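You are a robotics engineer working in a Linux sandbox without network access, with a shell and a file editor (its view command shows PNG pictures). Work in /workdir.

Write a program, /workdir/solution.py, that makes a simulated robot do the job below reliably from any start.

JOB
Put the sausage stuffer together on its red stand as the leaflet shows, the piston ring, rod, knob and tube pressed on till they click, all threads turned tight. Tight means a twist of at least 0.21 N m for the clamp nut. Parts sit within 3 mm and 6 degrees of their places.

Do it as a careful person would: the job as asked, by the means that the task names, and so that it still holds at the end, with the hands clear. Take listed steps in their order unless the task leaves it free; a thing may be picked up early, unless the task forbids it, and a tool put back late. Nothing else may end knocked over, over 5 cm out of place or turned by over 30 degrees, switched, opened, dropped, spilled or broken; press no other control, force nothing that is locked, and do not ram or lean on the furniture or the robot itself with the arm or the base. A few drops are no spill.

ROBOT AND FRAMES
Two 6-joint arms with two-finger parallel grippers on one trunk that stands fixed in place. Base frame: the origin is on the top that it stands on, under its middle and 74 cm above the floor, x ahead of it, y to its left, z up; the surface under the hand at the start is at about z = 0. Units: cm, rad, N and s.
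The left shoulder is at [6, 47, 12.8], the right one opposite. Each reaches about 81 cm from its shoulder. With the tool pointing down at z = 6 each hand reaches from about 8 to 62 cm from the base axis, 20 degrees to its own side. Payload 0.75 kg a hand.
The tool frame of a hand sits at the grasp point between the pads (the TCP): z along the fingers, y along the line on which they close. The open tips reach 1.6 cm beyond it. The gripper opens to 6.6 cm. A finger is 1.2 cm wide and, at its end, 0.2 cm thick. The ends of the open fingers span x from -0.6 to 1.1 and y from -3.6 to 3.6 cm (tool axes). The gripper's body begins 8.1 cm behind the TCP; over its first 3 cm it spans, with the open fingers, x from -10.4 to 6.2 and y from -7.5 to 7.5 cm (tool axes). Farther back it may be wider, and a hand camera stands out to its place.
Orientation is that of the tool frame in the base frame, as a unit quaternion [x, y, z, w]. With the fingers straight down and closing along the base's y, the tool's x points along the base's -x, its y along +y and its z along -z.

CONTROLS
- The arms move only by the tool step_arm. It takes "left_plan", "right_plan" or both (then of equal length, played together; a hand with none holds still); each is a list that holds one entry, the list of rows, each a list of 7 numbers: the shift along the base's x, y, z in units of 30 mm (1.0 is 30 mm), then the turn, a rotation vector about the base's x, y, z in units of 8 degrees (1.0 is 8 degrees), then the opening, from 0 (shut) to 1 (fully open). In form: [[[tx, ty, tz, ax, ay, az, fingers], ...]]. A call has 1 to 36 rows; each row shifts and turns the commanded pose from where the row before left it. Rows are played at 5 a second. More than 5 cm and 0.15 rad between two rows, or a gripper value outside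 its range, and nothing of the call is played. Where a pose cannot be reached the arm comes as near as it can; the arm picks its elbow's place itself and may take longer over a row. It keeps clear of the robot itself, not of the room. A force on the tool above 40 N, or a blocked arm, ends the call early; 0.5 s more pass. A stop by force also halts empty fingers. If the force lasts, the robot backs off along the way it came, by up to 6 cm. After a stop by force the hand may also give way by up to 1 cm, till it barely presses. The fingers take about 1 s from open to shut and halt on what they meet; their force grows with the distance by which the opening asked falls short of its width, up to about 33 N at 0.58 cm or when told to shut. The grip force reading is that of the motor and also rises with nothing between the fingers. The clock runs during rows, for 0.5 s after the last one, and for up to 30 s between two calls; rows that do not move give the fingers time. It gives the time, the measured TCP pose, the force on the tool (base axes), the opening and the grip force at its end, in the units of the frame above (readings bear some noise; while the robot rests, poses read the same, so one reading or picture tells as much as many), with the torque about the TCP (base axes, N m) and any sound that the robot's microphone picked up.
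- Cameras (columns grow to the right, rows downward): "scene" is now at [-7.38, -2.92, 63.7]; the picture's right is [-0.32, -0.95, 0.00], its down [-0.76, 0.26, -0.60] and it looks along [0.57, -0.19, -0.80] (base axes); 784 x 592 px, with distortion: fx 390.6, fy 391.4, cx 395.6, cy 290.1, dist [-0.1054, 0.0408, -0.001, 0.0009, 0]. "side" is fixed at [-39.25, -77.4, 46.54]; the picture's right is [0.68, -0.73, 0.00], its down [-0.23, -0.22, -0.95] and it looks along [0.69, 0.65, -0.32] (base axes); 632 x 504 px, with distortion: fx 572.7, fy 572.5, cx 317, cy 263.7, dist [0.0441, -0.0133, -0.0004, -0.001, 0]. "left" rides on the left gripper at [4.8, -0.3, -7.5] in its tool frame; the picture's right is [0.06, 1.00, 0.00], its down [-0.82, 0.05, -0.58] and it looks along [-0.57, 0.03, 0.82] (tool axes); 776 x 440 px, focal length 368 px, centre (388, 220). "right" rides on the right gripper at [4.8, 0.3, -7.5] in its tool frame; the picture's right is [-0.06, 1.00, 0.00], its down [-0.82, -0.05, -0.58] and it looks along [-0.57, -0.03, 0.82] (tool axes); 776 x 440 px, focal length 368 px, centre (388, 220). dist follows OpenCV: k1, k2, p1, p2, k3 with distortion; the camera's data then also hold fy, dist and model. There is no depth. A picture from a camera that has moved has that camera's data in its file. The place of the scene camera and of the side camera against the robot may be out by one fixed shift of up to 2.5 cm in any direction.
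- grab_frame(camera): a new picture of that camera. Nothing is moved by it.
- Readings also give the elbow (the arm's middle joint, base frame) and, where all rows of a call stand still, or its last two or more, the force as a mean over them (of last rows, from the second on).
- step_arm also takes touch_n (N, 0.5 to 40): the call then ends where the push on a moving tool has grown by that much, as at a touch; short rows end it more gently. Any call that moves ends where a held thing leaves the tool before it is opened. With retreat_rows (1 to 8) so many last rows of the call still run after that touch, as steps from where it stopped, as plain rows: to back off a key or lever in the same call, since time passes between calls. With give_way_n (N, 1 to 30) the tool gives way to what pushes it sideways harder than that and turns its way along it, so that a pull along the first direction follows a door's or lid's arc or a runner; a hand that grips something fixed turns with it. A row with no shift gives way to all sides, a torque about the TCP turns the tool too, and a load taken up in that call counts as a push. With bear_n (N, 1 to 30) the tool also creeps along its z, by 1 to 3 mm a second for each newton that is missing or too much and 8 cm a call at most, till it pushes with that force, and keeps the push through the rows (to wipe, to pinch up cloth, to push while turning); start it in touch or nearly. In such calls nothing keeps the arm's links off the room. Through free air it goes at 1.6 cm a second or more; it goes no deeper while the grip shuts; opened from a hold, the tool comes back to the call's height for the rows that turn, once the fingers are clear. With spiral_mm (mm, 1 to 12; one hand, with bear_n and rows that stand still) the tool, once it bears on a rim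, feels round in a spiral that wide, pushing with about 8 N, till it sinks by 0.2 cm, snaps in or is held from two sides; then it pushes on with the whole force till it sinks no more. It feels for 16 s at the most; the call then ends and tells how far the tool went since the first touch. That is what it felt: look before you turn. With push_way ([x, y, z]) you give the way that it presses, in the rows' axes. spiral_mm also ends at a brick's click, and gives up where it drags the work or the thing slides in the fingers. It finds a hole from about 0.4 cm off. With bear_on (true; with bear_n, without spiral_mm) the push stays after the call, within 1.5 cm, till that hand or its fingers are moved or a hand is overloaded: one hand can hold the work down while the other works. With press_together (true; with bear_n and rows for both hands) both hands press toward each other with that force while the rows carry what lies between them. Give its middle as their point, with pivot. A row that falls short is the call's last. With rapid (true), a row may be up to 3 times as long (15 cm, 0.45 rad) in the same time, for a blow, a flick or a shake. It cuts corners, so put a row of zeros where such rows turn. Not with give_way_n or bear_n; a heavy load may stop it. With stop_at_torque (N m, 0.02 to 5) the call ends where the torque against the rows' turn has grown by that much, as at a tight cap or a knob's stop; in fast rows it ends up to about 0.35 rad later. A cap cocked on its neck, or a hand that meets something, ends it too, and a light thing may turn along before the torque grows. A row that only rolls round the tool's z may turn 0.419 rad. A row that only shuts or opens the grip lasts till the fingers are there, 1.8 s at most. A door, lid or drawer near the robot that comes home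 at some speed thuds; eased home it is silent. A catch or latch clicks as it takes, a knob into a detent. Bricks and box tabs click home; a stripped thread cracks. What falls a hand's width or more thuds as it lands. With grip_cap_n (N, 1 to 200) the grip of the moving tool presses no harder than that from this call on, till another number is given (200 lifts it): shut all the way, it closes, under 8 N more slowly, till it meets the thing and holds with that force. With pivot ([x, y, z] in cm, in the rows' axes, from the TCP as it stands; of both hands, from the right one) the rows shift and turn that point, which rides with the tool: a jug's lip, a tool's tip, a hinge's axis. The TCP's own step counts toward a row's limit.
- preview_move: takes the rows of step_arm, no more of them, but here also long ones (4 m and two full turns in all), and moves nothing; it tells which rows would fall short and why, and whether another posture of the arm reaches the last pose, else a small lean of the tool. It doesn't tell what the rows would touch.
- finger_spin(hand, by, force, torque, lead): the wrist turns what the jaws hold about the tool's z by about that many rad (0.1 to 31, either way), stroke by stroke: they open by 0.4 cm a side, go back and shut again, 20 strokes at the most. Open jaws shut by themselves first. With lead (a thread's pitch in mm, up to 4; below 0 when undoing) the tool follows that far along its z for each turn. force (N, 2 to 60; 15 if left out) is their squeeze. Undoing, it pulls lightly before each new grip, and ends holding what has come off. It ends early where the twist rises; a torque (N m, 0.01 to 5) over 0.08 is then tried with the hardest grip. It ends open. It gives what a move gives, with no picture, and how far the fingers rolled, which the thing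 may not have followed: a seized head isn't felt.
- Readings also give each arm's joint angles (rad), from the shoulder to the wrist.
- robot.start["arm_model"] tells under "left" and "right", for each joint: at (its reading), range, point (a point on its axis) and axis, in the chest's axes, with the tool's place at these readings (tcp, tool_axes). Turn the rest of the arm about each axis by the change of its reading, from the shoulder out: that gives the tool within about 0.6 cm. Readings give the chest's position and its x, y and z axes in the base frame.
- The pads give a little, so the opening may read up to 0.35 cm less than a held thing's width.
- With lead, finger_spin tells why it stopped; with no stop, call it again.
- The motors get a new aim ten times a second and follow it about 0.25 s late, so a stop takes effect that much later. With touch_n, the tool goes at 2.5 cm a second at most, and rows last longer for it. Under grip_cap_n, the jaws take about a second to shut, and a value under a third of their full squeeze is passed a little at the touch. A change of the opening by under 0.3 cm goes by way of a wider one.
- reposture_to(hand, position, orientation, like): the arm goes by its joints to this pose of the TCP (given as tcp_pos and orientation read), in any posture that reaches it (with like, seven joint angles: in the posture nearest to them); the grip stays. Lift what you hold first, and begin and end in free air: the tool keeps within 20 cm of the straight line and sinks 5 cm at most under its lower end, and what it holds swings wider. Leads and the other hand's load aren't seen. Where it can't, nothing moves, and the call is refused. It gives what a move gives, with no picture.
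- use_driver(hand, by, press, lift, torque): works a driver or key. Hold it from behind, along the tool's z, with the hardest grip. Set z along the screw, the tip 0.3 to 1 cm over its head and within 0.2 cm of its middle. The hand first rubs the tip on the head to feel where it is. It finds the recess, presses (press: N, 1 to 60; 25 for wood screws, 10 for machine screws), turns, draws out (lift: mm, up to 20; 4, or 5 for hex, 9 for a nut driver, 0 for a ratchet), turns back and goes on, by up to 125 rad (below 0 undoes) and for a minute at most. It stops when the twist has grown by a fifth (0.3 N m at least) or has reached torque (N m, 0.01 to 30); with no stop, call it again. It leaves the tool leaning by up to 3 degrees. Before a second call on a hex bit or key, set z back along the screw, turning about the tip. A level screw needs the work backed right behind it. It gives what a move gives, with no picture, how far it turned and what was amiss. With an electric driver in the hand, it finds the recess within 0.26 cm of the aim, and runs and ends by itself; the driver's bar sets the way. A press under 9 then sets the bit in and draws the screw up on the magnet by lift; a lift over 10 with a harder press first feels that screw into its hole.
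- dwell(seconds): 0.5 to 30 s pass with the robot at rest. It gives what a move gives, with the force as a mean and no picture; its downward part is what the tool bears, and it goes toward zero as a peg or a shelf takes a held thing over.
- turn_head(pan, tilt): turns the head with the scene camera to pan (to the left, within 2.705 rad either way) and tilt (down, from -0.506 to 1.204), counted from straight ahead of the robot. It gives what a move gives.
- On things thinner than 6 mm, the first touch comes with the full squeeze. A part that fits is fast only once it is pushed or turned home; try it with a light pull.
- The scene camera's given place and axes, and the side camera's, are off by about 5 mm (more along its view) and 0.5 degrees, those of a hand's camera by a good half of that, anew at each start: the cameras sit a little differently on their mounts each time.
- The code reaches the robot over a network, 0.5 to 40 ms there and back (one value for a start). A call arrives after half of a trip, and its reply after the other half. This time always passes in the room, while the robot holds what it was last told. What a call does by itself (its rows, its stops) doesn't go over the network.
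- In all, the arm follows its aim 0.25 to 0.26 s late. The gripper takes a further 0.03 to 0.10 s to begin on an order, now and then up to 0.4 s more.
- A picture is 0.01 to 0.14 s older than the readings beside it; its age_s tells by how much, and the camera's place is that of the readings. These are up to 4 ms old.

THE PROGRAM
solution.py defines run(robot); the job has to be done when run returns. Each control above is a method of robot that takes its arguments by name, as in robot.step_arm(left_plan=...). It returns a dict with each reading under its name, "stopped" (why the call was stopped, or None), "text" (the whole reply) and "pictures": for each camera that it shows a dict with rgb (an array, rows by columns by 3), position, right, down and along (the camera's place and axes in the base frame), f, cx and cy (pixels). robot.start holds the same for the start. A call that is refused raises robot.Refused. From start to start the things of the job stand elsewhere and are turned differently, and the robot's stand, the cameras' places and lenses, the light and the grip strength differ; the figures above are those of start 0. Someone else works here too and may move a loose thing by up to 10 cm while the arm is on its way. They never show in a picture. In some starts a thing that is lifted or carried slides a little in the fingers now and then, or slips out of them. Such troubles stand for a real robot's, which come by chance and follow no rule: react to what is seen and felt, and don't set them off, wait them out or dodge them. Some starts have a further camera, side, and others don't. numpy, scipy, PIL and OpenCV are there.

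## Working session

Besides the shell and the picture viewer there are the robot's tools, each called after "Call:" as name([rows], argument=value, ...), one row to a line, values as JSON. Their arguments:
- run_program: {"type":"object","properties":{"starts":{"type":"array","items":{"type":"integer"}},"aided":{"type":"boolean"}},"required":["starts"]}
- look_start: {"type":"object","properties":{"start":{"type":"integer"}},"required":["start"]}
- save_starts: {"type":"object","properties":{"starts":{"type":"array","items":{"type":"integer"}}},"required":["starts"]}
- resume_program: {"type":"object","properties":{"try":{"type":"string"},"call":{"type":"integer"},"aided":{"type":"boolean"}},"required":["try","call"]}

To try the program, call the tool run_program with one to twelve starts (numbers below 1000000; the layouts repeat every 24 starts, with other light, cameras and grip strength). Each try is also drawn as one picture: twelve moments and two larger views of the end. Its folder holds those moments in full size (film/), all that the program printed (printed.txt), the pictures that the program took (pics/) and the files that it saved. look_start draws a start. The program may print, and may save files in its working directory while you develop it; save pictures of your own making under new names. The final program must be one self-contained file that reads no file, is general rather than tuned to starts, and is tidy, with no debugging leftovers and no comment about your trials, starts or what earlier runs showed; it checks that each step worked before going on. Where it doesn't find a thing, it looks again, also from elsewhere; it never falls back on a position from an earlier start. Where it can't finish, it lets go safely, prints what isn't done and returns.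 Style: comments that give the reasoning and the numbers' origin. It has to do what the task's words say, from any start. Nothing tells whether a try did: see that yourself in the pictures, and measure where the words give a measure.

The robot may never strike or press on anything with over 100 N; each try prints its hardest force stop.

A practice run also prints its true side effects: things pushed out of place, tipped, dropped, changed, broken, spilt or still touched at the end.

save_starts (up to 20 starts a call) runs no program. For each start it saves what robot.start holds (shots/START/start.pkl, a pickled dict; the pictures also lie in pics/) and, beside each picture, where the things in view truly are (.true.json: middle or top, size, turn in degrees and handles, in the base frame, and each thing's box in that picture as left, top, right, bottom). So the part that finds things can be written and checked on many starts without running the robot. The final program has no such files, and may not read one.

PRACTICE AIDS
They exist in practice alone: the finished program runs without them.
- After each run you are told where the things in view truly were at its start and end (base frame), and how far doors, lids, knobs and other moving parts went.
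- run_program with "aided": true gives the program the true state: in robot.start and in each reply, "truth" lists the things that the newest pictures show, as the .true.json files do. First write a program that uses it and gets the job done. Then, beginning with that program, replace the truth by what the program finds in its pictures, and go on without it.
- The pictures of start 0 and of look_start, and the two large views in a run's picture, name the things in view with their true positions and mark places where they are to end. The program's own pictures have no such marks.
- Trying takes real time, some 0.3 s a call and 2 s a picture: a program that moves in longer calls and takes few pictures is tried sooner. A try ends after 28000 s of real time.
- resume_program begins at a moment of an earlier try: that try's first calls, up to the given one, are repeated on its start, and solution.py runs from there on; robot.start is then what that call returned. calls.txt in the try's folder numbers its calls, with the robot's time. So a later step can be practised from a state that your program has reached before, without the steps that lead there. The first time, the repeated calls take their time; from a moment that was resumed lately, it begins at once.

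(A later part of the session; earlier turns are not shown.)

```bash
cd /workdir && cat src/g_job.py
```

```text
# ---------------------------------------------------------------- the job

# How far along the stand's axis (for the tube, the spout's) a part's underside is when it is home.
SEATS = {"seal": 4.6, "piston": 5.1, "ring": 6.0, "rod": 6.9, "barrel": 5.1, "yoke": 17.6,
         "bush": 17.66, "nut": 18.8, "knob": 20.73, "tube": 5.35}
CLICKING = "ring", "rod", "knob", "tube"

# Where a part can be held: the height on its axis that goes between the pads (0.5 cm from
# the fingertips), its width there, and the opening on the way down.
GRIPS = {
    "seal": [(0.65, 5.98, 6.6)],
    "piston": [(2.6, 2.22, 4.2), (0.45, 5.22, 6.6)],
    "ring": [(0.8, 5.17, 6.6)],
    "rod": [(9.5, 1.2, 3.6)],
    "barrel": [(9.5, 6.0, 6.6)],
    "yoke": [(0.85, 3.9, 5.6)],
    "bush": [(1.8, 3.0, 4.6)],
    "nut": [(1.15, 2.88, 4.4)],
    "knob": [(2.15, 4.35, 6.0)],
    "tube": [(1.0, 3.05, 4.8), (5, 1.7, 3.2), (8, 1.6, 3.2)],
}
# The leans of the fingers against a part's axis (degrees) at which it can be put in: best,
# least and most. The rings go in with the hand upright between the tie rods; the barrel
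# must leave its lower end in view; the tube goes on from the side, below the yoke.
LEANS = dict.fromkeys(GRIPS, (0, -50, 50)) | {
    "seal": (0, -5, 5), "ring": (0, -5, 5), "barrel": (20, 15, 60), "tube": (-55, -70, -50)}

# A part that slips goes down by up to 3 cm at once. Only these are long enough to stay held.
SLIP = {"rod": 3, "barrel": 3}

# Views of the stand for calibration, chosen so that every joint takes several angles:
# heading (from the direction in which the arm reaches), lean, sideways lean, TCP height.
STAND_VIEWS = [(0, 0, 0, 28), (0, 15, 0, 36), (0, 25, 0, 27), (0, 10, -25, 27), (-60, 10, 0, 27),
               (-100, -10, 0, 27), (-50, 0, 25, 27), (50, 15, 0, 27), (100, -10, 0, 27), (60, 0, -25, 27)]
# One picture shows some 25 cm of the table, so these cover what the arm reaches: the middle
# first, then the fringe, where a dropped part may roll.
TABLE_SPOTS = [(22, -40), (42, -42), (44, -4), (20, -4), (8, -24), (52, -24), (34, -56), (28, 16)]

# The least share of a part's outline that has to lie on edges for it to count as seen.
# The clear barrel gives 0.55, the others 0.6 to 1, and an empty place up to 0.4.
SEEN = 0.47
# The twist to read at a tight nut is the 0.21 N m asked for and up to 0.1 of friction in the
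# wrist. More is tried for, but the fingers slip at 0.35 to 0.6, by the strength of the grip.
ENOUGH_TWIST, TWIST = 0.33, 0.4
THREAD, PITCH = 0.75, 0.125  # how far above its seat a nut meets the thread, and the thread's pitch
ROUND_NUT = 4.6  # the opening at which turning fingers clear both the nut and the bush by 0.9 cm


def bearing(way):
    return np.degrees(np.arctan2(way[1], way[0]))


def kind_of(name):
    return name.split()[0]


def lean_of(held):
    return np.degrees(np.arctan2(-held[0, 2], -held[2, 2]))


def grasps(kind):
    """The ways to hold a part, the handiest first, as (cost, its pose in the tool frame, grip).
    Parts go to the pads' middle, 0.3 cm off the tool's axis; nuts go on the axis."""
    (best, least, most), ways = LEANS[kind], []
    pad, body = shifted(0 if kind == "nut" else 0.3, 0, TIP - 0.5), part_points(kind)
    for (k, grip), lean in itertools.product(enumerate(GRIPS[kind]), range(-135, 136, 5)):
        x, y, z = put(pad @ inv(shifted(z=grip[0]) @ downward(90, lean)), body).T
        if z.min() < -7 or (kind != "yoke" and (np.abs(y) > grip[2] / 2)[(z < TIP) & (np.abs(x) < 1.5)].any()):
            continue  # the part would meet the palm, or a wider stretch of it the fingers
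        beyond = max(least - lean, lean - most, 0)
        cost = 0.2 * k + (2.5 + 0.01 * beyond if beyond else 0.04 * abs(lean - best))
        ways += [(cost, pad @ inv(shifted(z=grip[0]) @ downward(heading, lean)), grip)
                 for heading in range(0, 360, 180 if kind == "yoke" else 15)]
    return sorted(ways, key=lambda way: way[0])


class Job:
    def __init__(self, robot):
        self.robot, self.room = robot, Room()
        self.arm = Arm(robot, "right", self.room)
        self.home = self.arm.q
        self.parts = {}  # name -> pose, loose or fitted, but not while held
        self.last_seen = {}  # name -> place, of parts that have gone from there
        self.pictures = []  # of the table, before anything is moved
        # The part in the hand: (name, pose in the tool frame), that pose as it was gripped,
        # the pictures of it since, and the opening that frees it.
        self.held, self.gripped, self.views, self.opening = None, None, [], None
        self.wants_regrip = False
        self.clicked, self.disturbed = set(), set()  # names; a disturbed part can lie in any way
        self.failed_grasps = []  # tool poses, since the last one that worked

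    @property
    def stand(self):
        return self.arm.calibration.stand

    def note(self, name, T):
        """Record where a part is, or with None that it isn't where it was."""
        if name in self.parts:
            self.last_seen[name] = self.parts.pop(name)[:2, 3]
        self.room.posts.pop(name, None)
        if T is not None:
            self.parts[name], self.room.posts[name] = T, part_posts(kind_of(name), T)

    def bodies(self, but=()):
        bodies = {name: (SOLIDS[kind_of(name)], T) for name, T in self.parts.items()}
        bodies["stand"] = SOLIDS["stand"], self.stand
        if self.held:
            bodies[self.held[0]] = SOLIDS[kind_of(self.held[0])], self.arm.pose @ self.held[1]
        return [body for name, body in bodies.items() if name not in but]

    # ------------------------------------------------------------ looking round

    def view_of(self, point, turn, height):
        """Tool pose at this height from which `point` shows above the fingers in the picture."""
        camera = turn @ self.arm.mount
        ray = camera[:3, :3] @ [0, -0.2, 1]
        return shifted(*(point - ray * (point[2] - height - camera[2, 3]) / ray[2] - camera[:3, 3])) @ turn

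    def overhead(self, point, turn):
        """A picture of `point` from well above, the camera turned by `turn` degrees from the
        arm's way. It comes in a list, which is empty if the arm can't get there."""
        arm = self.arm
        heading = bearing(point - arm.model.points[0]) + turn
        for lean, height in itertools.product((0, 15, 30, 45), (20, 26, 32)):
            q = arm.model.solve(self.view_of(point, downward(heading, lean), height))
            if q is not None and self.room.arm_gap(arm.model, q, hand_points(arm.OPEN)) > 2:
                arm.travel(q, opening=arm.OPEN)
                return [arm.look()]
        return []

    def spot_from_head(self):
        """The head camera's picture and the stand's rough pose in it; the head turns if need be."""
        for pan in None, -0.6, 0, -0.3:
            if pan is not None:
                self.robot.turn_head(pan=pan, tilt=0.85)
            scene = Picture(self.robot.grab_frame(camera="scene")["pictures"]["scene"])
            scene.table = table_hue([scene])
            if (stand := find_stand(scene)) is not None:
                return scene, stand
        raise Stuck("the stand is nowhere to be seen")

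    def calibrate(self):
        arm, frames, readings = self.arm, [], []
        scene, stand = self.spot_from_head()
        # The stand is known to 3 cm so far and the tall loose parts not at all: stay above them.
        self.room.posts["unknown"] = [(*stand[:2, 3], 40, TIE_ROD_TOP)]
        for heading, lean, sideways, height in STAND_VIEWS:
            turn = downward(bearing(stand[:3, 3] - arm.model.points[0]) + heading, lean) @ turned(x=-sideways)
            q = arm.model.solve(self.view_of(put(stand, 6 * UP), turn, height))
            if q is not None:
                arm.travel(q, opening=arm.OPEN)
                frames.append(arm.frame())
                readings.append(arm.q)
        arm.calibration = Calibration(arm.model, measure_mount(frames, arm.mount, arm.width), stand, [3, 3, 0.2])
        mount = arm.calibration.mount
        pictures = [Picture(f, arm.calibration.camera(q), mount, arm.width) for f, q in zip(frames, readings)]
        arm.table = table_hue(pictures)
        for picture in pictures:
            picture.table = arm.table
        if arm.calibration.begin(pictures, readings) < 0.55:  # a right fit confirms about 0.8
            raise Stuck("the arm could not be calibrated on the stand")
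        self.room.add_stand(self.stand)
        T = fit([scene], SOLIDS["stand"], spot_stand(scene, self.stand), spread(1.5, 0.5), (), (6, 4, 3, 2, 2))[0]
        scene.camera = self.stand @ inv(T) @ scene.camera
        self.pictures = [*pictures, scene]

    def free_cells(self):
        """Cells in which a loose part can lie: not in the robot, the stand, another part or the leaflet."""
        free = CELLS[:, 0] < self.room.leaflet_foot
        for name, posts in self.room.posts.items():
            if name not in ("clutter", "unknown", "hunted"):
                for x, y, radius, _ in posts:
                    free &= np.hypot(CELLS[:, 0] - x, CELLS[:, 1] - y) > radius - 0.5
        return free

    def accept(self, name, found, merit):
        """Note the best of these candidates for a part, if it has more than this merit. Right ones
        have 0.43 and more and wrong ones up to 0.33; steel and clear plastic get 0.6 of that."""
        merit *= 0.6 if name in ("rod", "barrel") else 1
        self.note(name, max([(merit, None), *found], key=lambda candidate: candidate[0])[1])
        return name in self.parts

    def hunt(self, name):
        """Find a part that isn't where it was: round there, on the stand if it can have fallen
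        on that, then all over the table. A plain rest on the table is the likelier, and the more
        pictures show nothing better, the fainter a likeness is followed up."""
        kind, pictures, seat = kind_of(name), [], self.place(name)[:3, 3]
        spots = [np.r_[spot, 0] for spot in [self.last_seen.get(name), *TABLE_SPOTS] if spot is not None]
        if norm((spots[0] - seat)[:2]) < 12:
            spots.insert(1, seat)
        self.room.posts["hunted"] = [(*spots[0][:2], 13, 2 * middle_of(kind)[2, 3]), (*seat[:2], 8, seat[2] + 5)]
        anyhow = name in self.disturbed
        self.disturbed.add(name)
        rests = resting(kind) + laid_out(kind) * (kind in ("seal", "ring", "rod")) if anyhow else laid_out(kind)
        on_stand = put(self.stand, grid(span(5, 0.8), span(8, 0.8), seat[2] + np.arange(0, 5, 0.8)))
        for spot in spots:
            new = [picture for turn in (0, 70, -70) for picture in self.overhead(spot, turn)]
            if not new:
                continue
            pictures += new
            found = search(pictures, kind, rests, self.free_cells(), self.bodies())
            if anyhow and not self.accept(name, found, 0.55):
                places = np.vstack([on_stand, grid(spot[0] + span(16, 0.8), spot[1] + span(16, 0.8), [0.7, 1.5, 2.5, 3.5])])
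                found += search_askew(new, kind, places[places[:, 0] < self.room.leaflet_foot], self.bodies())
            if self.accept(name, found, max(0.5 - 0.025 * len(pictures), 0.38)):
                del self.room.posts["hunted"]
                return
        raise Stuck(f"the {name} is nowhere to be seen")

    def survey(self):
        """Find the leaflet's foot, the parts (the plainest first), and what else covers the table."""
        def bare_table():
            like, weight = plan_view(self.pictures, "table", 0)
            return (like * (weight > 0)).max(0) > 0.3, weight.sum(0) > 0.2

        behind = bare_table()[0][:, np.abs(CELLS_Y - self.stand[1, 3]) < 14].mean(1) < 0.3
        self.room.leaflet_foot = min(CELLS_X[behind & (CELLS_X > self.stand[0, 3] + 7)], default=np.inf) - 0.6
        for spot in TABLE_SPOTS[:4]:
            self.pictures += self.overhead(np.r_[spot, 0], 0)
        names = "barrel", "yoke", "tube", "seal", "ring", "rod", "piston", "knob", "bush", "nut 1", "nut 2"
        for name in [name for name in names if name not in self.parts]:
            kind = kind_of(name)
            self.accept(name, search(self.pictures, kind, laid_out(kind), self.free_cells(), self.bodies()), 0.38)
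        for name in [name for name in names if name not in self.parts]:
            self.hunt(name)
        bare, seen = bare_table()
        free = cv2.erode(self.free_cells().reshape(bare.shape).astype(np.uint8), np.ones((7, 7), np.uint8))
        self.room.posts["clutter"] = [(CELLS_X[2 * i], CELLS_Y[2 * j], 0.3, CLUTTER_TOP)
                                      for i, j in np.argwhere(((free > 0) & ~bare & seen)[::2, ::2])]
        self.pictures = []
        del self.room.posts["unknown"]

    # ------------------------------------------------------------ picking

    def rise(self, name, tool):
        """How far above this tool pose the fingertips are well clear of the part."""
        return 2.5 + self.room.posts[name][0][3] - put(tool, TIP * UP)[2]

    def plan_grasp(self, name):
        """The best way to hold a part where it lies: handy, and well clear of everything."""
        arm, kind, best = self.arm, kind_of(name), (np.inf,)
        poses = [self.parts[name]]
        if kind in SYMMETRIC and abs(poses[0][2, 2]) < 0.5:  # lying, so either end can be its top
            poses.append(poses[0] @ middle_of(kind) @ turned(y=180) @ inv(middle_of(kind)))
        on_rack = put(poses[0], part_points(kind))[:, 2].min() > 0.5
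        for (cost, held, grip), T in itertools.product(grasps(kind), poses):
            tool, points = T @ inv(held), hand_points(grip[2])
            sunk = max(-put(tool, points)[:, 2].min(), 0)  # a part that lies low is gripped that much higher
            tool = shifted(z=sunk) @ tool
            cost += 2 * abs(tool[2, 1]) + 3 * sunk + 2 * sum(
                norm(twist_to(tool, failed) / [2, 2, 2, 0.5, 0.5, 0.5]) < 1 for failed in self.failed_grasps)
            if cost >= best[0] or abs(tool[2, 1]) > 0.3 or sunk > 0.55:
                continue
            q = arm.model.solve(tool)
            clear = max(self.rise(name, tool) + 1, CLUTTER_TOP + 3)
            if q is None or arm.model.solve(shifted(z=clear) @ tool, q) is None:
                continue
            gap = self.room.arm_gap(arm.model, q, points, (name, "clutter"))
            soft = gap if on_rack else self.room.arm_gap(arm.model, q, points, (name,))
            cost += 3 * max(0, 1.5 - gap) ** 2 + 0.7 * np.clip(0.8 - soft, 0, 1.5) + 0.1 * abs(q[5])
            # The fingertips may have to be close, as when a ring lies loose on the piston.
            if cost < best[0] and self.room.arm_gap(arm.model, q, points[points[:, 2] < 1], (name, "clutter")) > 0.3:
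                best = cost, T, inv(tool) @ T, grip
        if len(best) == 1:
            self.note(name, None)  # it may have been seen wrongly
            raise Stuck(f"the {name} can't be reached")
        return best[1:]

    def sight_loose(self, name, guess):
< truncated lines 270-404 >
...   name, held = self.held
        body, slip = part_points(kind_of(name)), SLIP.get(name, 0)
        loads = [put(held, np.vstack([body, body - down * UP])) for down in (slip, slip / 2)] if slip else []
        self.arm.travel(self.arm.model.solve(T @ inv(self.steered)), [*loads, put(held, body)])

    def bring(self, target, hover, release=None):
        """Carry the held part to `hover` cm before its target, turned about its axis so that the
        hand has most room there. Returns the target so turned."""
        name, best = self.held[0], (np.inf, None)
        self.measure_held(self.arm.look())
        if release and release < self.arm.width:
            raise BadGrip(f"the {name} is held by its wide end")
        self.opening = release or self.opening
        for turn in (0, 180) if name == "yoke" else range(0, 360, 3):
            place = target @ turned(z=turn)
            gap, q = self.room_at(place, hover + 1)
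            if gap > 0.3:
                cost = max(0, 1.5 - gap) ** 2 + 0.1 * abs(q[5]) + 2 * (place @ inv(self.steered))[2, 2]
                best = min(best, (cost, place), key=lambda option: option[0])
        if best[1] is None:
            raise BadGrip(f"the {name} needs another grip")
        self.carry_to(best[1] @ shifted(z=hover))
        self.arm.heard = ""
        return best[1]

    def observe(self, place, onto=None):
        """Measure the held part, the stand, and the loose part that it goes `onto`, from here.
        Returns the goal to steer the part to."""
        picture = self.arm.look()
        self.measure_held(picture)
        if onto and self.check(onto, picture):
            place[:2, 3] = self.parts[onto][:2, 3]
        if self.room_at(place, 0)[0] < 0.05:
            raise Stuck(f"the {self.held[0]} has shifted in the fingers")
        return self.sight_stand(picture) @ place

    def height(self, goal):
        return (inv(goal) @ self.arm.pose @ self.steered)[2, 3]

    def lower(self, goal, height, pace=0.4):
        """Aim the part at this height before its goal. Returns the height that it comes to."""
        self.arm.move(goal @ shifted(z=height) @ inv(self.steered), pace, free=False)
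        return self.height(goal)

    def line_up(self, goal, height):
        held = self.steered
        self.arm.settle(goal @ shifted(z=height) @ inv(held), -goal[:3, 2], 0.055, held[:3, 3])

    def rub(self, goal, height):
        """Bear on a rim and circle. Friction holds the part back, so its circle is a small one."""
        k = np.arange(17)
        circle = 0.3 * np.sin(k * np.pi / 16) * np.array([np.cos(0.9 * k), np.sin(0.9 * k)])
        path = [self.arm.model.solve(goal @ shifted(x, y, height) @ inv(self.steered), self.arm.q) for x, y in circle.T]
        self.arm.follow([q for q in path if q is not None], 1.5, free=False)
        return self.height(goal)

    def enter(self, place, gate, onto=None, tries=12):
        """Get the part past a rim that it meets `gate` cm before its place. If it lands on the
        rim, rub it about; then lift it, measure again and try ever farther to the sides.
        A loose part that it goes `onto` would be dragged by rubbing. That part is half hidden
        by now, so it is measured again only when it may have been pushed aside."""
        passed = max(gate - 0.52, 0.38)  # a snap fit begins to bind at 0.25
        for k in range(tries):
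            aside = 0.035 * np.sqrt(max(k - 1, 0)) * np.array([np.cos(2.4 * k), np.sin(2.4 * k)])
            goal = self.observe(place, onto if k % 3 == 2 else None) @ shifted(*aside)
            self.line_up(goal, gate + 0.4)
            height = self.lower(goal, gate - 0.85)
            if height > passed and not onto:
                height = self.rub(goal, gate - 0.85)
            if height < passed or "snap" in self.arm.heard:
                return goal
            self.lower(goal, gate + 1)
        raise BadGrip(f"the {self.held[0]} doesn't go in")

    def seat(self, goal):
        """Set the part down on its seat, with a push of about 5 N, and of 10 if it stays short."""
        if self.lower(goal, -0.3) > 0.2 and self.lower(goal, -0.7) > 0.3:
            raise BadGrip(f"the {self.held[0]} doesn't go home")

    def press(self, goal):
        """Push the part home till it clicks, with 30 N at the most. The arm gives 10 to 20 N
        for each cm of overtravel."""
        arm = self.arm
        for depth in np.arange(0.2, 2.1, 0.3):
            if "snap" in arm.heard or arm.force @ goal[:3, 2] > 30:
                break
            self.lower(goal, -depth)
        if "snap" not in arm.heard:
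            self.lower(goal, 2.5)
            raise Stuck(f"the {self.held[0]} doesn't click")
        self.clicked.add(self.held[0])

    def let_go(self, T, back=4, way=UP):
        """Leave the part at T, draw back and check it. Returns the picture."""
        arm, name = self.arm, self.held[0]
        arm.grip(self.opening)
        self.held = None
        self.note(name, T)
        arm.withdraw(back * way)
        try:
            return self.confirm(name)
        except Stuck:
            self.note(name, None)
            raise

    def confirm(self, name, doubt=0.15):
        """A picture that shows a fitted part in its place: from here, or else from above."""
        for turn in None, 0, 70, -70:
            for picture in [self.arm.look()] if turn is None else self.overhead(self.parts[name][:3, 3], turn):
                if self.check(name, picture, doubt):
                    return picture
        raise Stuck(f"the {name} isn't in its place")

    def check(self, name, picture, doubt=0.15):
        """Whether the picture shows a fitted part in its place. Its record is set right."""
        fix = self.sight_stand(picture)
        T, share = seek(picture, SOLIDS[kind_of(name)], fix @ self.parts[name],
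                        spread([doubt, doubt, 0.05], 0.3), self.bodies([name]))
        if share > SEEN:
            self.note(name, inv(fix) @ T)
        return share > SEEN

    # ------------------------------------------------------------ the leaflet's steps
    # A gate is the height above its seat at which a part meets a rim, and follows from the outlines.

    def place(self, name, over=None):
        """Where a part belongs on the stand, or at that height in line with the part `over`."""
        side = {"nut 1": -1, "nut 2": 1}.get(name, 0)
        axis = {"tube": SPOUT, "yoke": turned(z=90)}.get(name, shifted(y=side * TIE_ROD_Y))
        T = self.stand @ axis @ shifted(z=SEATS[kind_of(name)])
        if over:
            T[:2, 3] = self.parts[over][:2, 3]
        return T

    def is_home(self, name):
        """Whether a part that had to be looked for has turned up in its place."""
        T = inv(self.place(name)) @ self.parts[name]
        square = T[2, 2] > 0.99 and (name != "yoke" or abs(T[0, 0]) > 0.99)
        down = -0.3 < T[2, 3] < 0.3 + THREAD * (kind_of(name) == "nut")
        return square and down and norm(T[:2, 3]) < 0.7 and (name in self.clicked or name not in CLICKING)

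    def fit_seal(self):
        """The cup has no room for fingers beside the seal, so it is let in from the rim."""
        place = self.bring(self.place("seal"), 4.5)
        goal = self.observe(place)
        self.line_up(goal, 2.2)
        self.lower(goal, 1.75)
        self.let_go(place)

    def fit_piston(self):
        place = self.bring(self.place("piston"), 4, 3.4)
        goal = self.observe(place)
        self.line_up(goal, 0.6)
        self.seat(goal)
        self.let_go(place)

    def fit_ring(self):
        place = self.bring(self.place("ring", "piston"), 4, 5.6)
        self.press(self.enter(place, 0.76, "piston"))
        self.check("piston", self.let_go(place))

    def fit_rod(self):
        place = self.bring(self.place("rod", "piston"), 5.5, 3)
        goal = self.enter(place, 1.55, "piston")
        self.lower(goal, 0)
        self.press(goal)
        self.let_go(place)

    def centre_piston(self):
        """The barrel has 1 mm of play round the piston and 2.5 mm in the cup, so the piston has
        to be in the cup's middle. The rod serves as a handle to set it there."""
        for tries_left in range(4, -1, -1):
            self.confirm("piston", doubt=0.3)
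            for name in "ring", "rod":
                self.note(name, self.place(name, "piston"))
            if norm(twist_to(self.stand, self.parts["piston"])[:2]) < 0.15 or not tries_left:
                return
            try:
                self.pick("rod", 0.4)
                goal = self.observe(self.place("rod"))
                self.line_up(goal, 0.4)
                self.seat(goal)
            finally:
                if self.held:
                    self.note("piston", self.place("piston"))
                    self.let_go(self.place("rod"))

    def fit_barrel(self):
        """A landing on the ring drags the piston aside, so it isn't tried for long."""
        place = self.bring(self.place("barrel", "piston"), 18.5)
        goal = self.observe(place)
        self.lower(goal, 12, 1.5)
        self.arm.move(goal @ shifted(z=3.5) @ inv(self.steered))
        self.seat(self.enter(place, 1.6, "piston", tries=2))
        self.let_go(place, 9)

    def fit_yoke(self):
        """It passes the push rod, the tie rods' ends, and the shoulders below their threads."""
        place = self.bring(self.place("yoke"), 6.2, 5)
        goal = self.observe(place)
        self.line_up(goal, 4.7)
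        self.lower(goal, 3.8)
        self.enter(place, 3.16)
        self.seat(self.enter(place, 1.2))
        self.check("rod", self.let_go(place, 6))

    def fit_bush(self):
        """It goes over the rod first, and then takes the rod along to the yoke's hole."""
        place = self.bring(self.place("bush", "rod"), 6.2, 4)
        self.lower(self.enter(place, 4.2, "rod"), 1.9)
        place = pose(self.place("bush", "yoke")[:3, 3], place[:3, :3])
        self.seat(self.enter(place, 1.14))
        self.check("rod", self.let_go(place, 5))

    def fit_nut(self):
        """It slips over the tie rod's end and comes to rest where the thread begins."""
        place = self.bring(self.place(self.held[0]), 4.5, 3.8)
        self.lower(self.enter(place, 1.96), THREAD)
        self.let_go(place @ shifted(z=THREAD))

    def fit_knob(self):
        place = self.bring(self.place("knob", "rod"), 4, 5.4)
        self.press(self.enter(place, 1.17, "rod"))
        self.let_go(place)

    def fit_tube(self):
        place = self.bring(self.place("tube"), 3.2)
        self.press(self.enter(place, 1.2))
        self.let_go(place, 5, -self.arm.pose[:3, 2])

    def mount(self, name):
        if self.held and self.wants_regrip:
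            self.lay_down()
        if not self.held:
            if name not in self.parts:
                self.hunt(name)
            if self.is_home(name):
                return
            if name == "barrel":
                self.centre_piston()
            self.pick(name, 5 if name == "rod" else 2.5)  # the rod stands deep in its block
        getattr(self, "fit_" + kind_of(name))()

    # ------------------------------------------------------------ the nuts' threads

    def upright(self, nut, wrist):
        """Joints for the upright hand round a nut at this point, with the last joint at `wrist`."""
        q = self.arm.model.solve(shifted(*nut) @ shifted(z=0.6 + TIP) @ downward(0))
        if q is None:
            raise Stuck("a nut is out of reach")
        return np.r_[q[:5], wrist]

    def sight_nut(self, name):
        """Look at a nut from above. Returns the point to steer to, and its height above its seat."""
        arm = self.arm
        arm.grip(ROUND_NUT)
        arm.travel(self.upright(self.parts[name][:3, 3] + 3 * UP, arm.q[5]))
        picture = arm.look()
        fix = self.sight_stand(picture)
        T, share = seek(picture, SOLIDS["nut"], fix @ self.parts[name], spread([0.05, 0.05, 0.3], 0.2), self.bodies([name]))
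        if share < SEEN:
            raise Stuck(f"{name} isn't on its tie rod")
        self.note(name, inv(fix) @ T)
        return T[:3, 3], self.parts[name][2, 3] - SEATS["nut"]

    def stroke(self, nut, angle, step, torque):
        """Wind the open hand back, grip the nut and turn it. False if the twist ended the stroke.
        Slipping fingers push the hand aside and rolling lets it creep, so it is centred twice."""
        arm = self.arm

        def centre():
            arm.settle(arm.model.true(self.upright(nut + 0.15 * UP, arm.q[5])), -UP, 0.2)

        arm.grip(ROUND_NUT)
        centre()
        arm.grip(ROUND_NUT)
        arm.roll(2.8 - angle - arm.aim[5], 0.4)  # the wrist ends at 3.1 rad
        centre()
        arm.grip(0)
        if not 2.5 < arm.width < 3.1:
            raise Stuck("the fingers missed a nut")
        arm.move(shifted(z=-0.15) @ arm.pose, free=False)
        return arm.roll(angle, step, stop_at_torque=torque)

    def run_down(self, name):
        """Spin a nut down till it is just above the yoke, so that the yoke stays level."""
        nut, height = self.sight_nut(name)
        advance = PITCH * 5.6 / (2 * np.pi)
        for k in range(round((min(height, 0.8) - 0.15) / advance)):
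            if not self.stroke(nut - k * advance * UP, 5.6, 0.4, 0.15):
                break
        if self.sight_nut(name)[1] > 0.55:
            raise Stuck(f"{name} hasn't gone down its thread")

    def tighten(self, name):
        """Turn a nut till the twist rises, and on in small steps till it is enough."""
        arm, nut, twist = self.arm, self.sight_nut(name)[0], 0
        for _ in range(8):
            if twist < ENOUGH_TWIST and not self.stroke(nut, 4, 0.12, 0.3):
                for _ in range(6):
                    if twist < TWIST:
                        arm.roll(0.035, 0.04)
                        twist = max(twist, arm.twist)
        if self.sight_nut(name)[1] > 0.5 or twist < ENOUGH_TWIST:
            raise Stuck(f"{name} doesn't come tight")

    # ------------------------------------------------------------ mishaps

    def leave(self):
        """Put down what is held, and take the open hand back to where it began."""
        if self.held:
            self.lay_down()
        self.arm.travel(self.home, opening=self.arm.OPEN)
        self.held = None

    def attempt(self, step, *args):
        """Try a step till it works. A part that keeps failing gets a fresh grip."""
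        for k in range(10):
            try:
                getattr(self, step)(*args)
                return True
            except Stuck as trouble:
                print(f"{' '.join((step, *args))}: {trouble}")
                self.wants_regrip = isinstance(trouble, BadGrip) or k % 2 == 1
                if isinstance(trouble, Dropped):
                    if self.held:
                        self.last_seen[self.held[0]] = (self.arm.pose @ self.held[1])[:2, 3]
                    self.held, self.arm.opening = None, self.opening
        return False
```

```bash
cd /workdir && sed -n 268,408p src/g_job.py; cat src/h_run.py
```

```text
    def sight_loose(self, name, guess):
        """A last look at a part before it is gripped: as it was thought to rest, or else tipped.
        One picture overstates an error in depth about twofold, so half of that is taken back."""
        picture = self.arm.look()
        for tilt, least in (0.3, SEEN), (5, SEEN + 0.15):
            T, share = seek(picture, SOLIDS[kind_of(name)], guess, spread([0.45, 0.45, 0.2], [tilt, tilt, 3]), self.bodies())
            if share > least:
                ray = (T - picture.camera)[:3, 3]
                return pose(0.5 * ray * (guess - T)[2, 3] / ray[2]) @ T
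        raise Stuck(f"the {name} has been moved")

    def pick(self, name, lift=2.5):
        arm = self.arm
        T, held, (z, width, opening) = self.plan_grasp(name)
        self.failed_grasps.append(T @ inv(held))
        rise = self.rise(name, T @ inv(held))
        arm.travel(arm.model.solve(shifted(z=rise) @ T @ inv(held)), opening=opening)
        # Till it is in the hand, any mishap means that the part has to be looked for again.
        self.note(name, None)
        T = self.sight_loose(name, T)
        self.disturbed.add(name)
        for _ in range(3):  # one descent in twenty ends too far off for a low rim
            arm.settle(shifted(z=rise - 2) @ T @ inv(held), -UP, 0.12)
            arm.move(T @ inv(held), 0.6)
            if norm(twist_to(T @ inv(held), arm.pose)[:3]) < 0.25:
                break
        arm.grip(0)
        if abs(arm.width - width + 0.15) > 0.45:  # the pads give by about 0.15 cm
            arm.grip(opening)
            raise Stuck(f"the {name} could not be gripped")
        held = inv(arm.pose) @ T
        held[1, 3] -= put(held, z * UP)[1]  # the jaws centre it
        self.held, self.gripped, self.views, self.opening = (name, held), held, [], opening
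        self.failed_grasps = []
        arm.withdraw(lift * UP)

    def plan_rest(self):
        """A free place on the table for the held part, from which it can be picked up as needed:
        the tube lying, the others as upright as the hand allows, their top towards the arm."""
        arm, held, kind = self.arm, self.steered, kind_of(self.held[0])
        points, body, shoulder = hand_points(self.opening), part_points(kind), arm.model.points[0]
        spots = grid(np.arange(12, 46, 2), np.arange(-42, 6, 2), [0])
        spots = spots[np.argsort(np.abs(norm(spots - shoulder, axis=1) - 42))]  # the handiest reach
        rests = laid_out(kind) * (kind == "tube") + [turned(y=tilt) for tilt in range(0, 130, 10)]
        for rest, margin in itertools.product(rests, (4, 2.5, 1.5)):
            rest = min((rest @ turned(z=spin) for spin in range(0, 360, 3)), key=lambda R: (R @ inv(held))[2, 2])
            rest = shifted(z=-put(rest, np.vstack([body, put(inv(held), points[len(HAND_BODY):])]))[:, 2].min()) @ rest
            room = min(margin, put(rest @ inv(held), HAND_BODY)[:, 2].min() - 0.2)
            if room < 0.5:
                continue
            for spot, turn in itertools.product(spots, (180, 135, 225, 90, 270, 0)):
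                T = shifted(*spot) @ turned(z=bearing(spot - shoulder) + turn) @ rest
                if self.room.gap(put(T, body)) < 0.5 * margin + 1:
                    continue
                low, high = (arm.model.solve(shifted(z=z) @ T @ inv(held)) for z in (0, 4))
                if low is not None and high is not None and self.room.arm_gap(arm.model, low, points) > room:
                    return T
        return None

    def lay_down(self):
        """Put the held part on the table, if the way it is held allows that."""
        name, arm, T = self.held[0], self.arm, self.plan_rest()
        if T is not None:
            self.carry_to(shifted(z=4) @ T)
            self.measure_held(arm.look())
            arm.move(T @ inv(self.steered), 0.6, free=False)
            arm.grip(self.opening)
            self.held = None
            self.note(name, T)
            arm.withdraw(self.rise(name, arm.pose) * UP)
            if name != "tube" and T[2, 2] < 0.99:  # it has toppled, one way or the other
                self.note(name, None)

    # ------------------------------------------------------------ steering a held part

    @property
    def steered(self):
        """The held part's pose in the tool frame. A ring that has tipped between the pads is taken
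        as level: it rights itself as it lands, while a leaning hand would meet the tie rods."""
        name, held = self.held
        if name not in ("seal", "ring"):
            return held
        middle = pose((held @ middle_of(name))[:3, 3])
        return middle @ turned(y=-lean_of(held)) @ inv(middle) @ held

    def measure_held(self, picture):
        """Measure how the part lies in the fingers. It stays put in the pictures while what is
        behind it changes, so all of them are fitted together. Only if that clearly fails is it
        taken to have slid or slipped, or else to have tipped about the line between the pads."""
        (name, held), tool = self.held, self.arm.pose
        solids, others = SOLIDS[kind_of(name)], self.bodies([name])
        # A short part's tilt hardly shows; it is known better from how it stood on the table.
        tilt = 1 if name in ("rod", "barrel", "yoke", "tube") else 0.15

        def doubt(shift, turn):
            A = carry(put(tool, TIP * UP), (tool @ held)[:3, 3])
            return A @ spread(shift, turn, tool) @ A.T

        def sought(tip, down):
            wide = doubt([0.35, 0.06, 0.45], [tilt, tip, 1.5]) + spread([0, 0, 0.3 * down], 0)
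            return seek(picture, solids, shifted(z=-0.8 * down) @ tool @ held, wide, others)

        for view in self.views:
            view.camera = picture.camera
        self.views.append(picture)
        T = fit(self.views, solids, tool @ self.gripped, doubt([0.12, 0.05, 0.15], [tilt, tilt, 1]),
                others, (10, 6, 4, 3, 2, 2), tool @ held)[0]
        share = picture.evidence(solids, T, others, 2)[2]
        slid = max((sought(tilt, down) for down in {0, SLIP.get(name, 0)}), key=lambda found: found[1])
        for loose, better in slid, sought(8, 0):
            # A long part's sides match wherever it is along them, so its slip shows less.
            if better > share + (0.06 if name in SLIP else 0.14):
                T, share, self.gripped, self.views = loose, better, inv(tool) @ loose, [picture]
        self.held = name, inv(tool) @ T

    def sight_stand(self, picture):
        """The shift from where the model has the stand to where this picture shows it."""
        doubt = self.arm.calibration.play(self.arm.q, self.stand[:3, 3], 0.001)
        T = fit([picture], SOLIDS["stand"], self.stand, doubt, self.bodies(["stand"]), (6, 4, 3, 2, 2))[0]
        return T @ inv(self.stand)

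    def room_at(self, goal, hover):
        """The hand's gap when the part is at its goal, and the joints there. There is none if the
        part leans too far in the fingers, or the arm doesn't reach from `hover` cm before the goal.
        The fingertips are meant to be close."""
        arm, points, (name, held) = self.arm, hand_points(self.opening), self.held
        _, least, most = LEANS[kind_of(name)]
        q = arm.model.solve(goal @ inv(self.steered)) if least - 10 < lean_of(held) < most + 10 else None
        if q is None or arm.model.solve(goal @ shifted(z=hover) @ inv(self.steered), q) is None:
            return -np.inf, None
        between_fingers = [] if name == "tube" else ["rod", "barrel"]
        return self.room.arm_gap(arm.model, q, points[points[:, 2] < -2], ["clutter", *between_fingers]), q

    def carry_to(self, T):
        """Carry the held part to T, with room below for it to slip wherever the reach allows."""
        name, held = self.held
        body, slip = part_points(kind_of(name)), SLIP.get(name, 0)
        loads = [put(held, np.vstack([body, body - down * UP])) for down in (slip, slip / 2)] if slip else []
        self.arm.travel(self.arm.model.solve(T @ inv(self.steered)), [*loads, put(held, body)])

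# One nut alone only rocks the yoke on the barrel, so the first to be tightened is taken twice.
STEPS = [("calibrate",), ("survey",),
         *[("mount", name) for name in ("seal", "piston", "ring", "rod", "barrel", "yoke", "bush")],
         *[(step, name) for name in ("nut 1", "nut 2") for step in ("mount", "run_down")],
         *[("tighten", name) for name in ("nut 2", "nut 1", "nut 2")],
         ("mount", "knob"), ("mount", "tube")]


def run(robot):
    job = Job(robot)
    left = list(itertools.dropwhile(lambda step: job.attempt(*step), STEPS))
    if not job.attempt("leave"):
        left.append(("leave",))
    print("Not done: " + ", ".join(map(" ".join, left)) if left else "The stuffer is together.")
```

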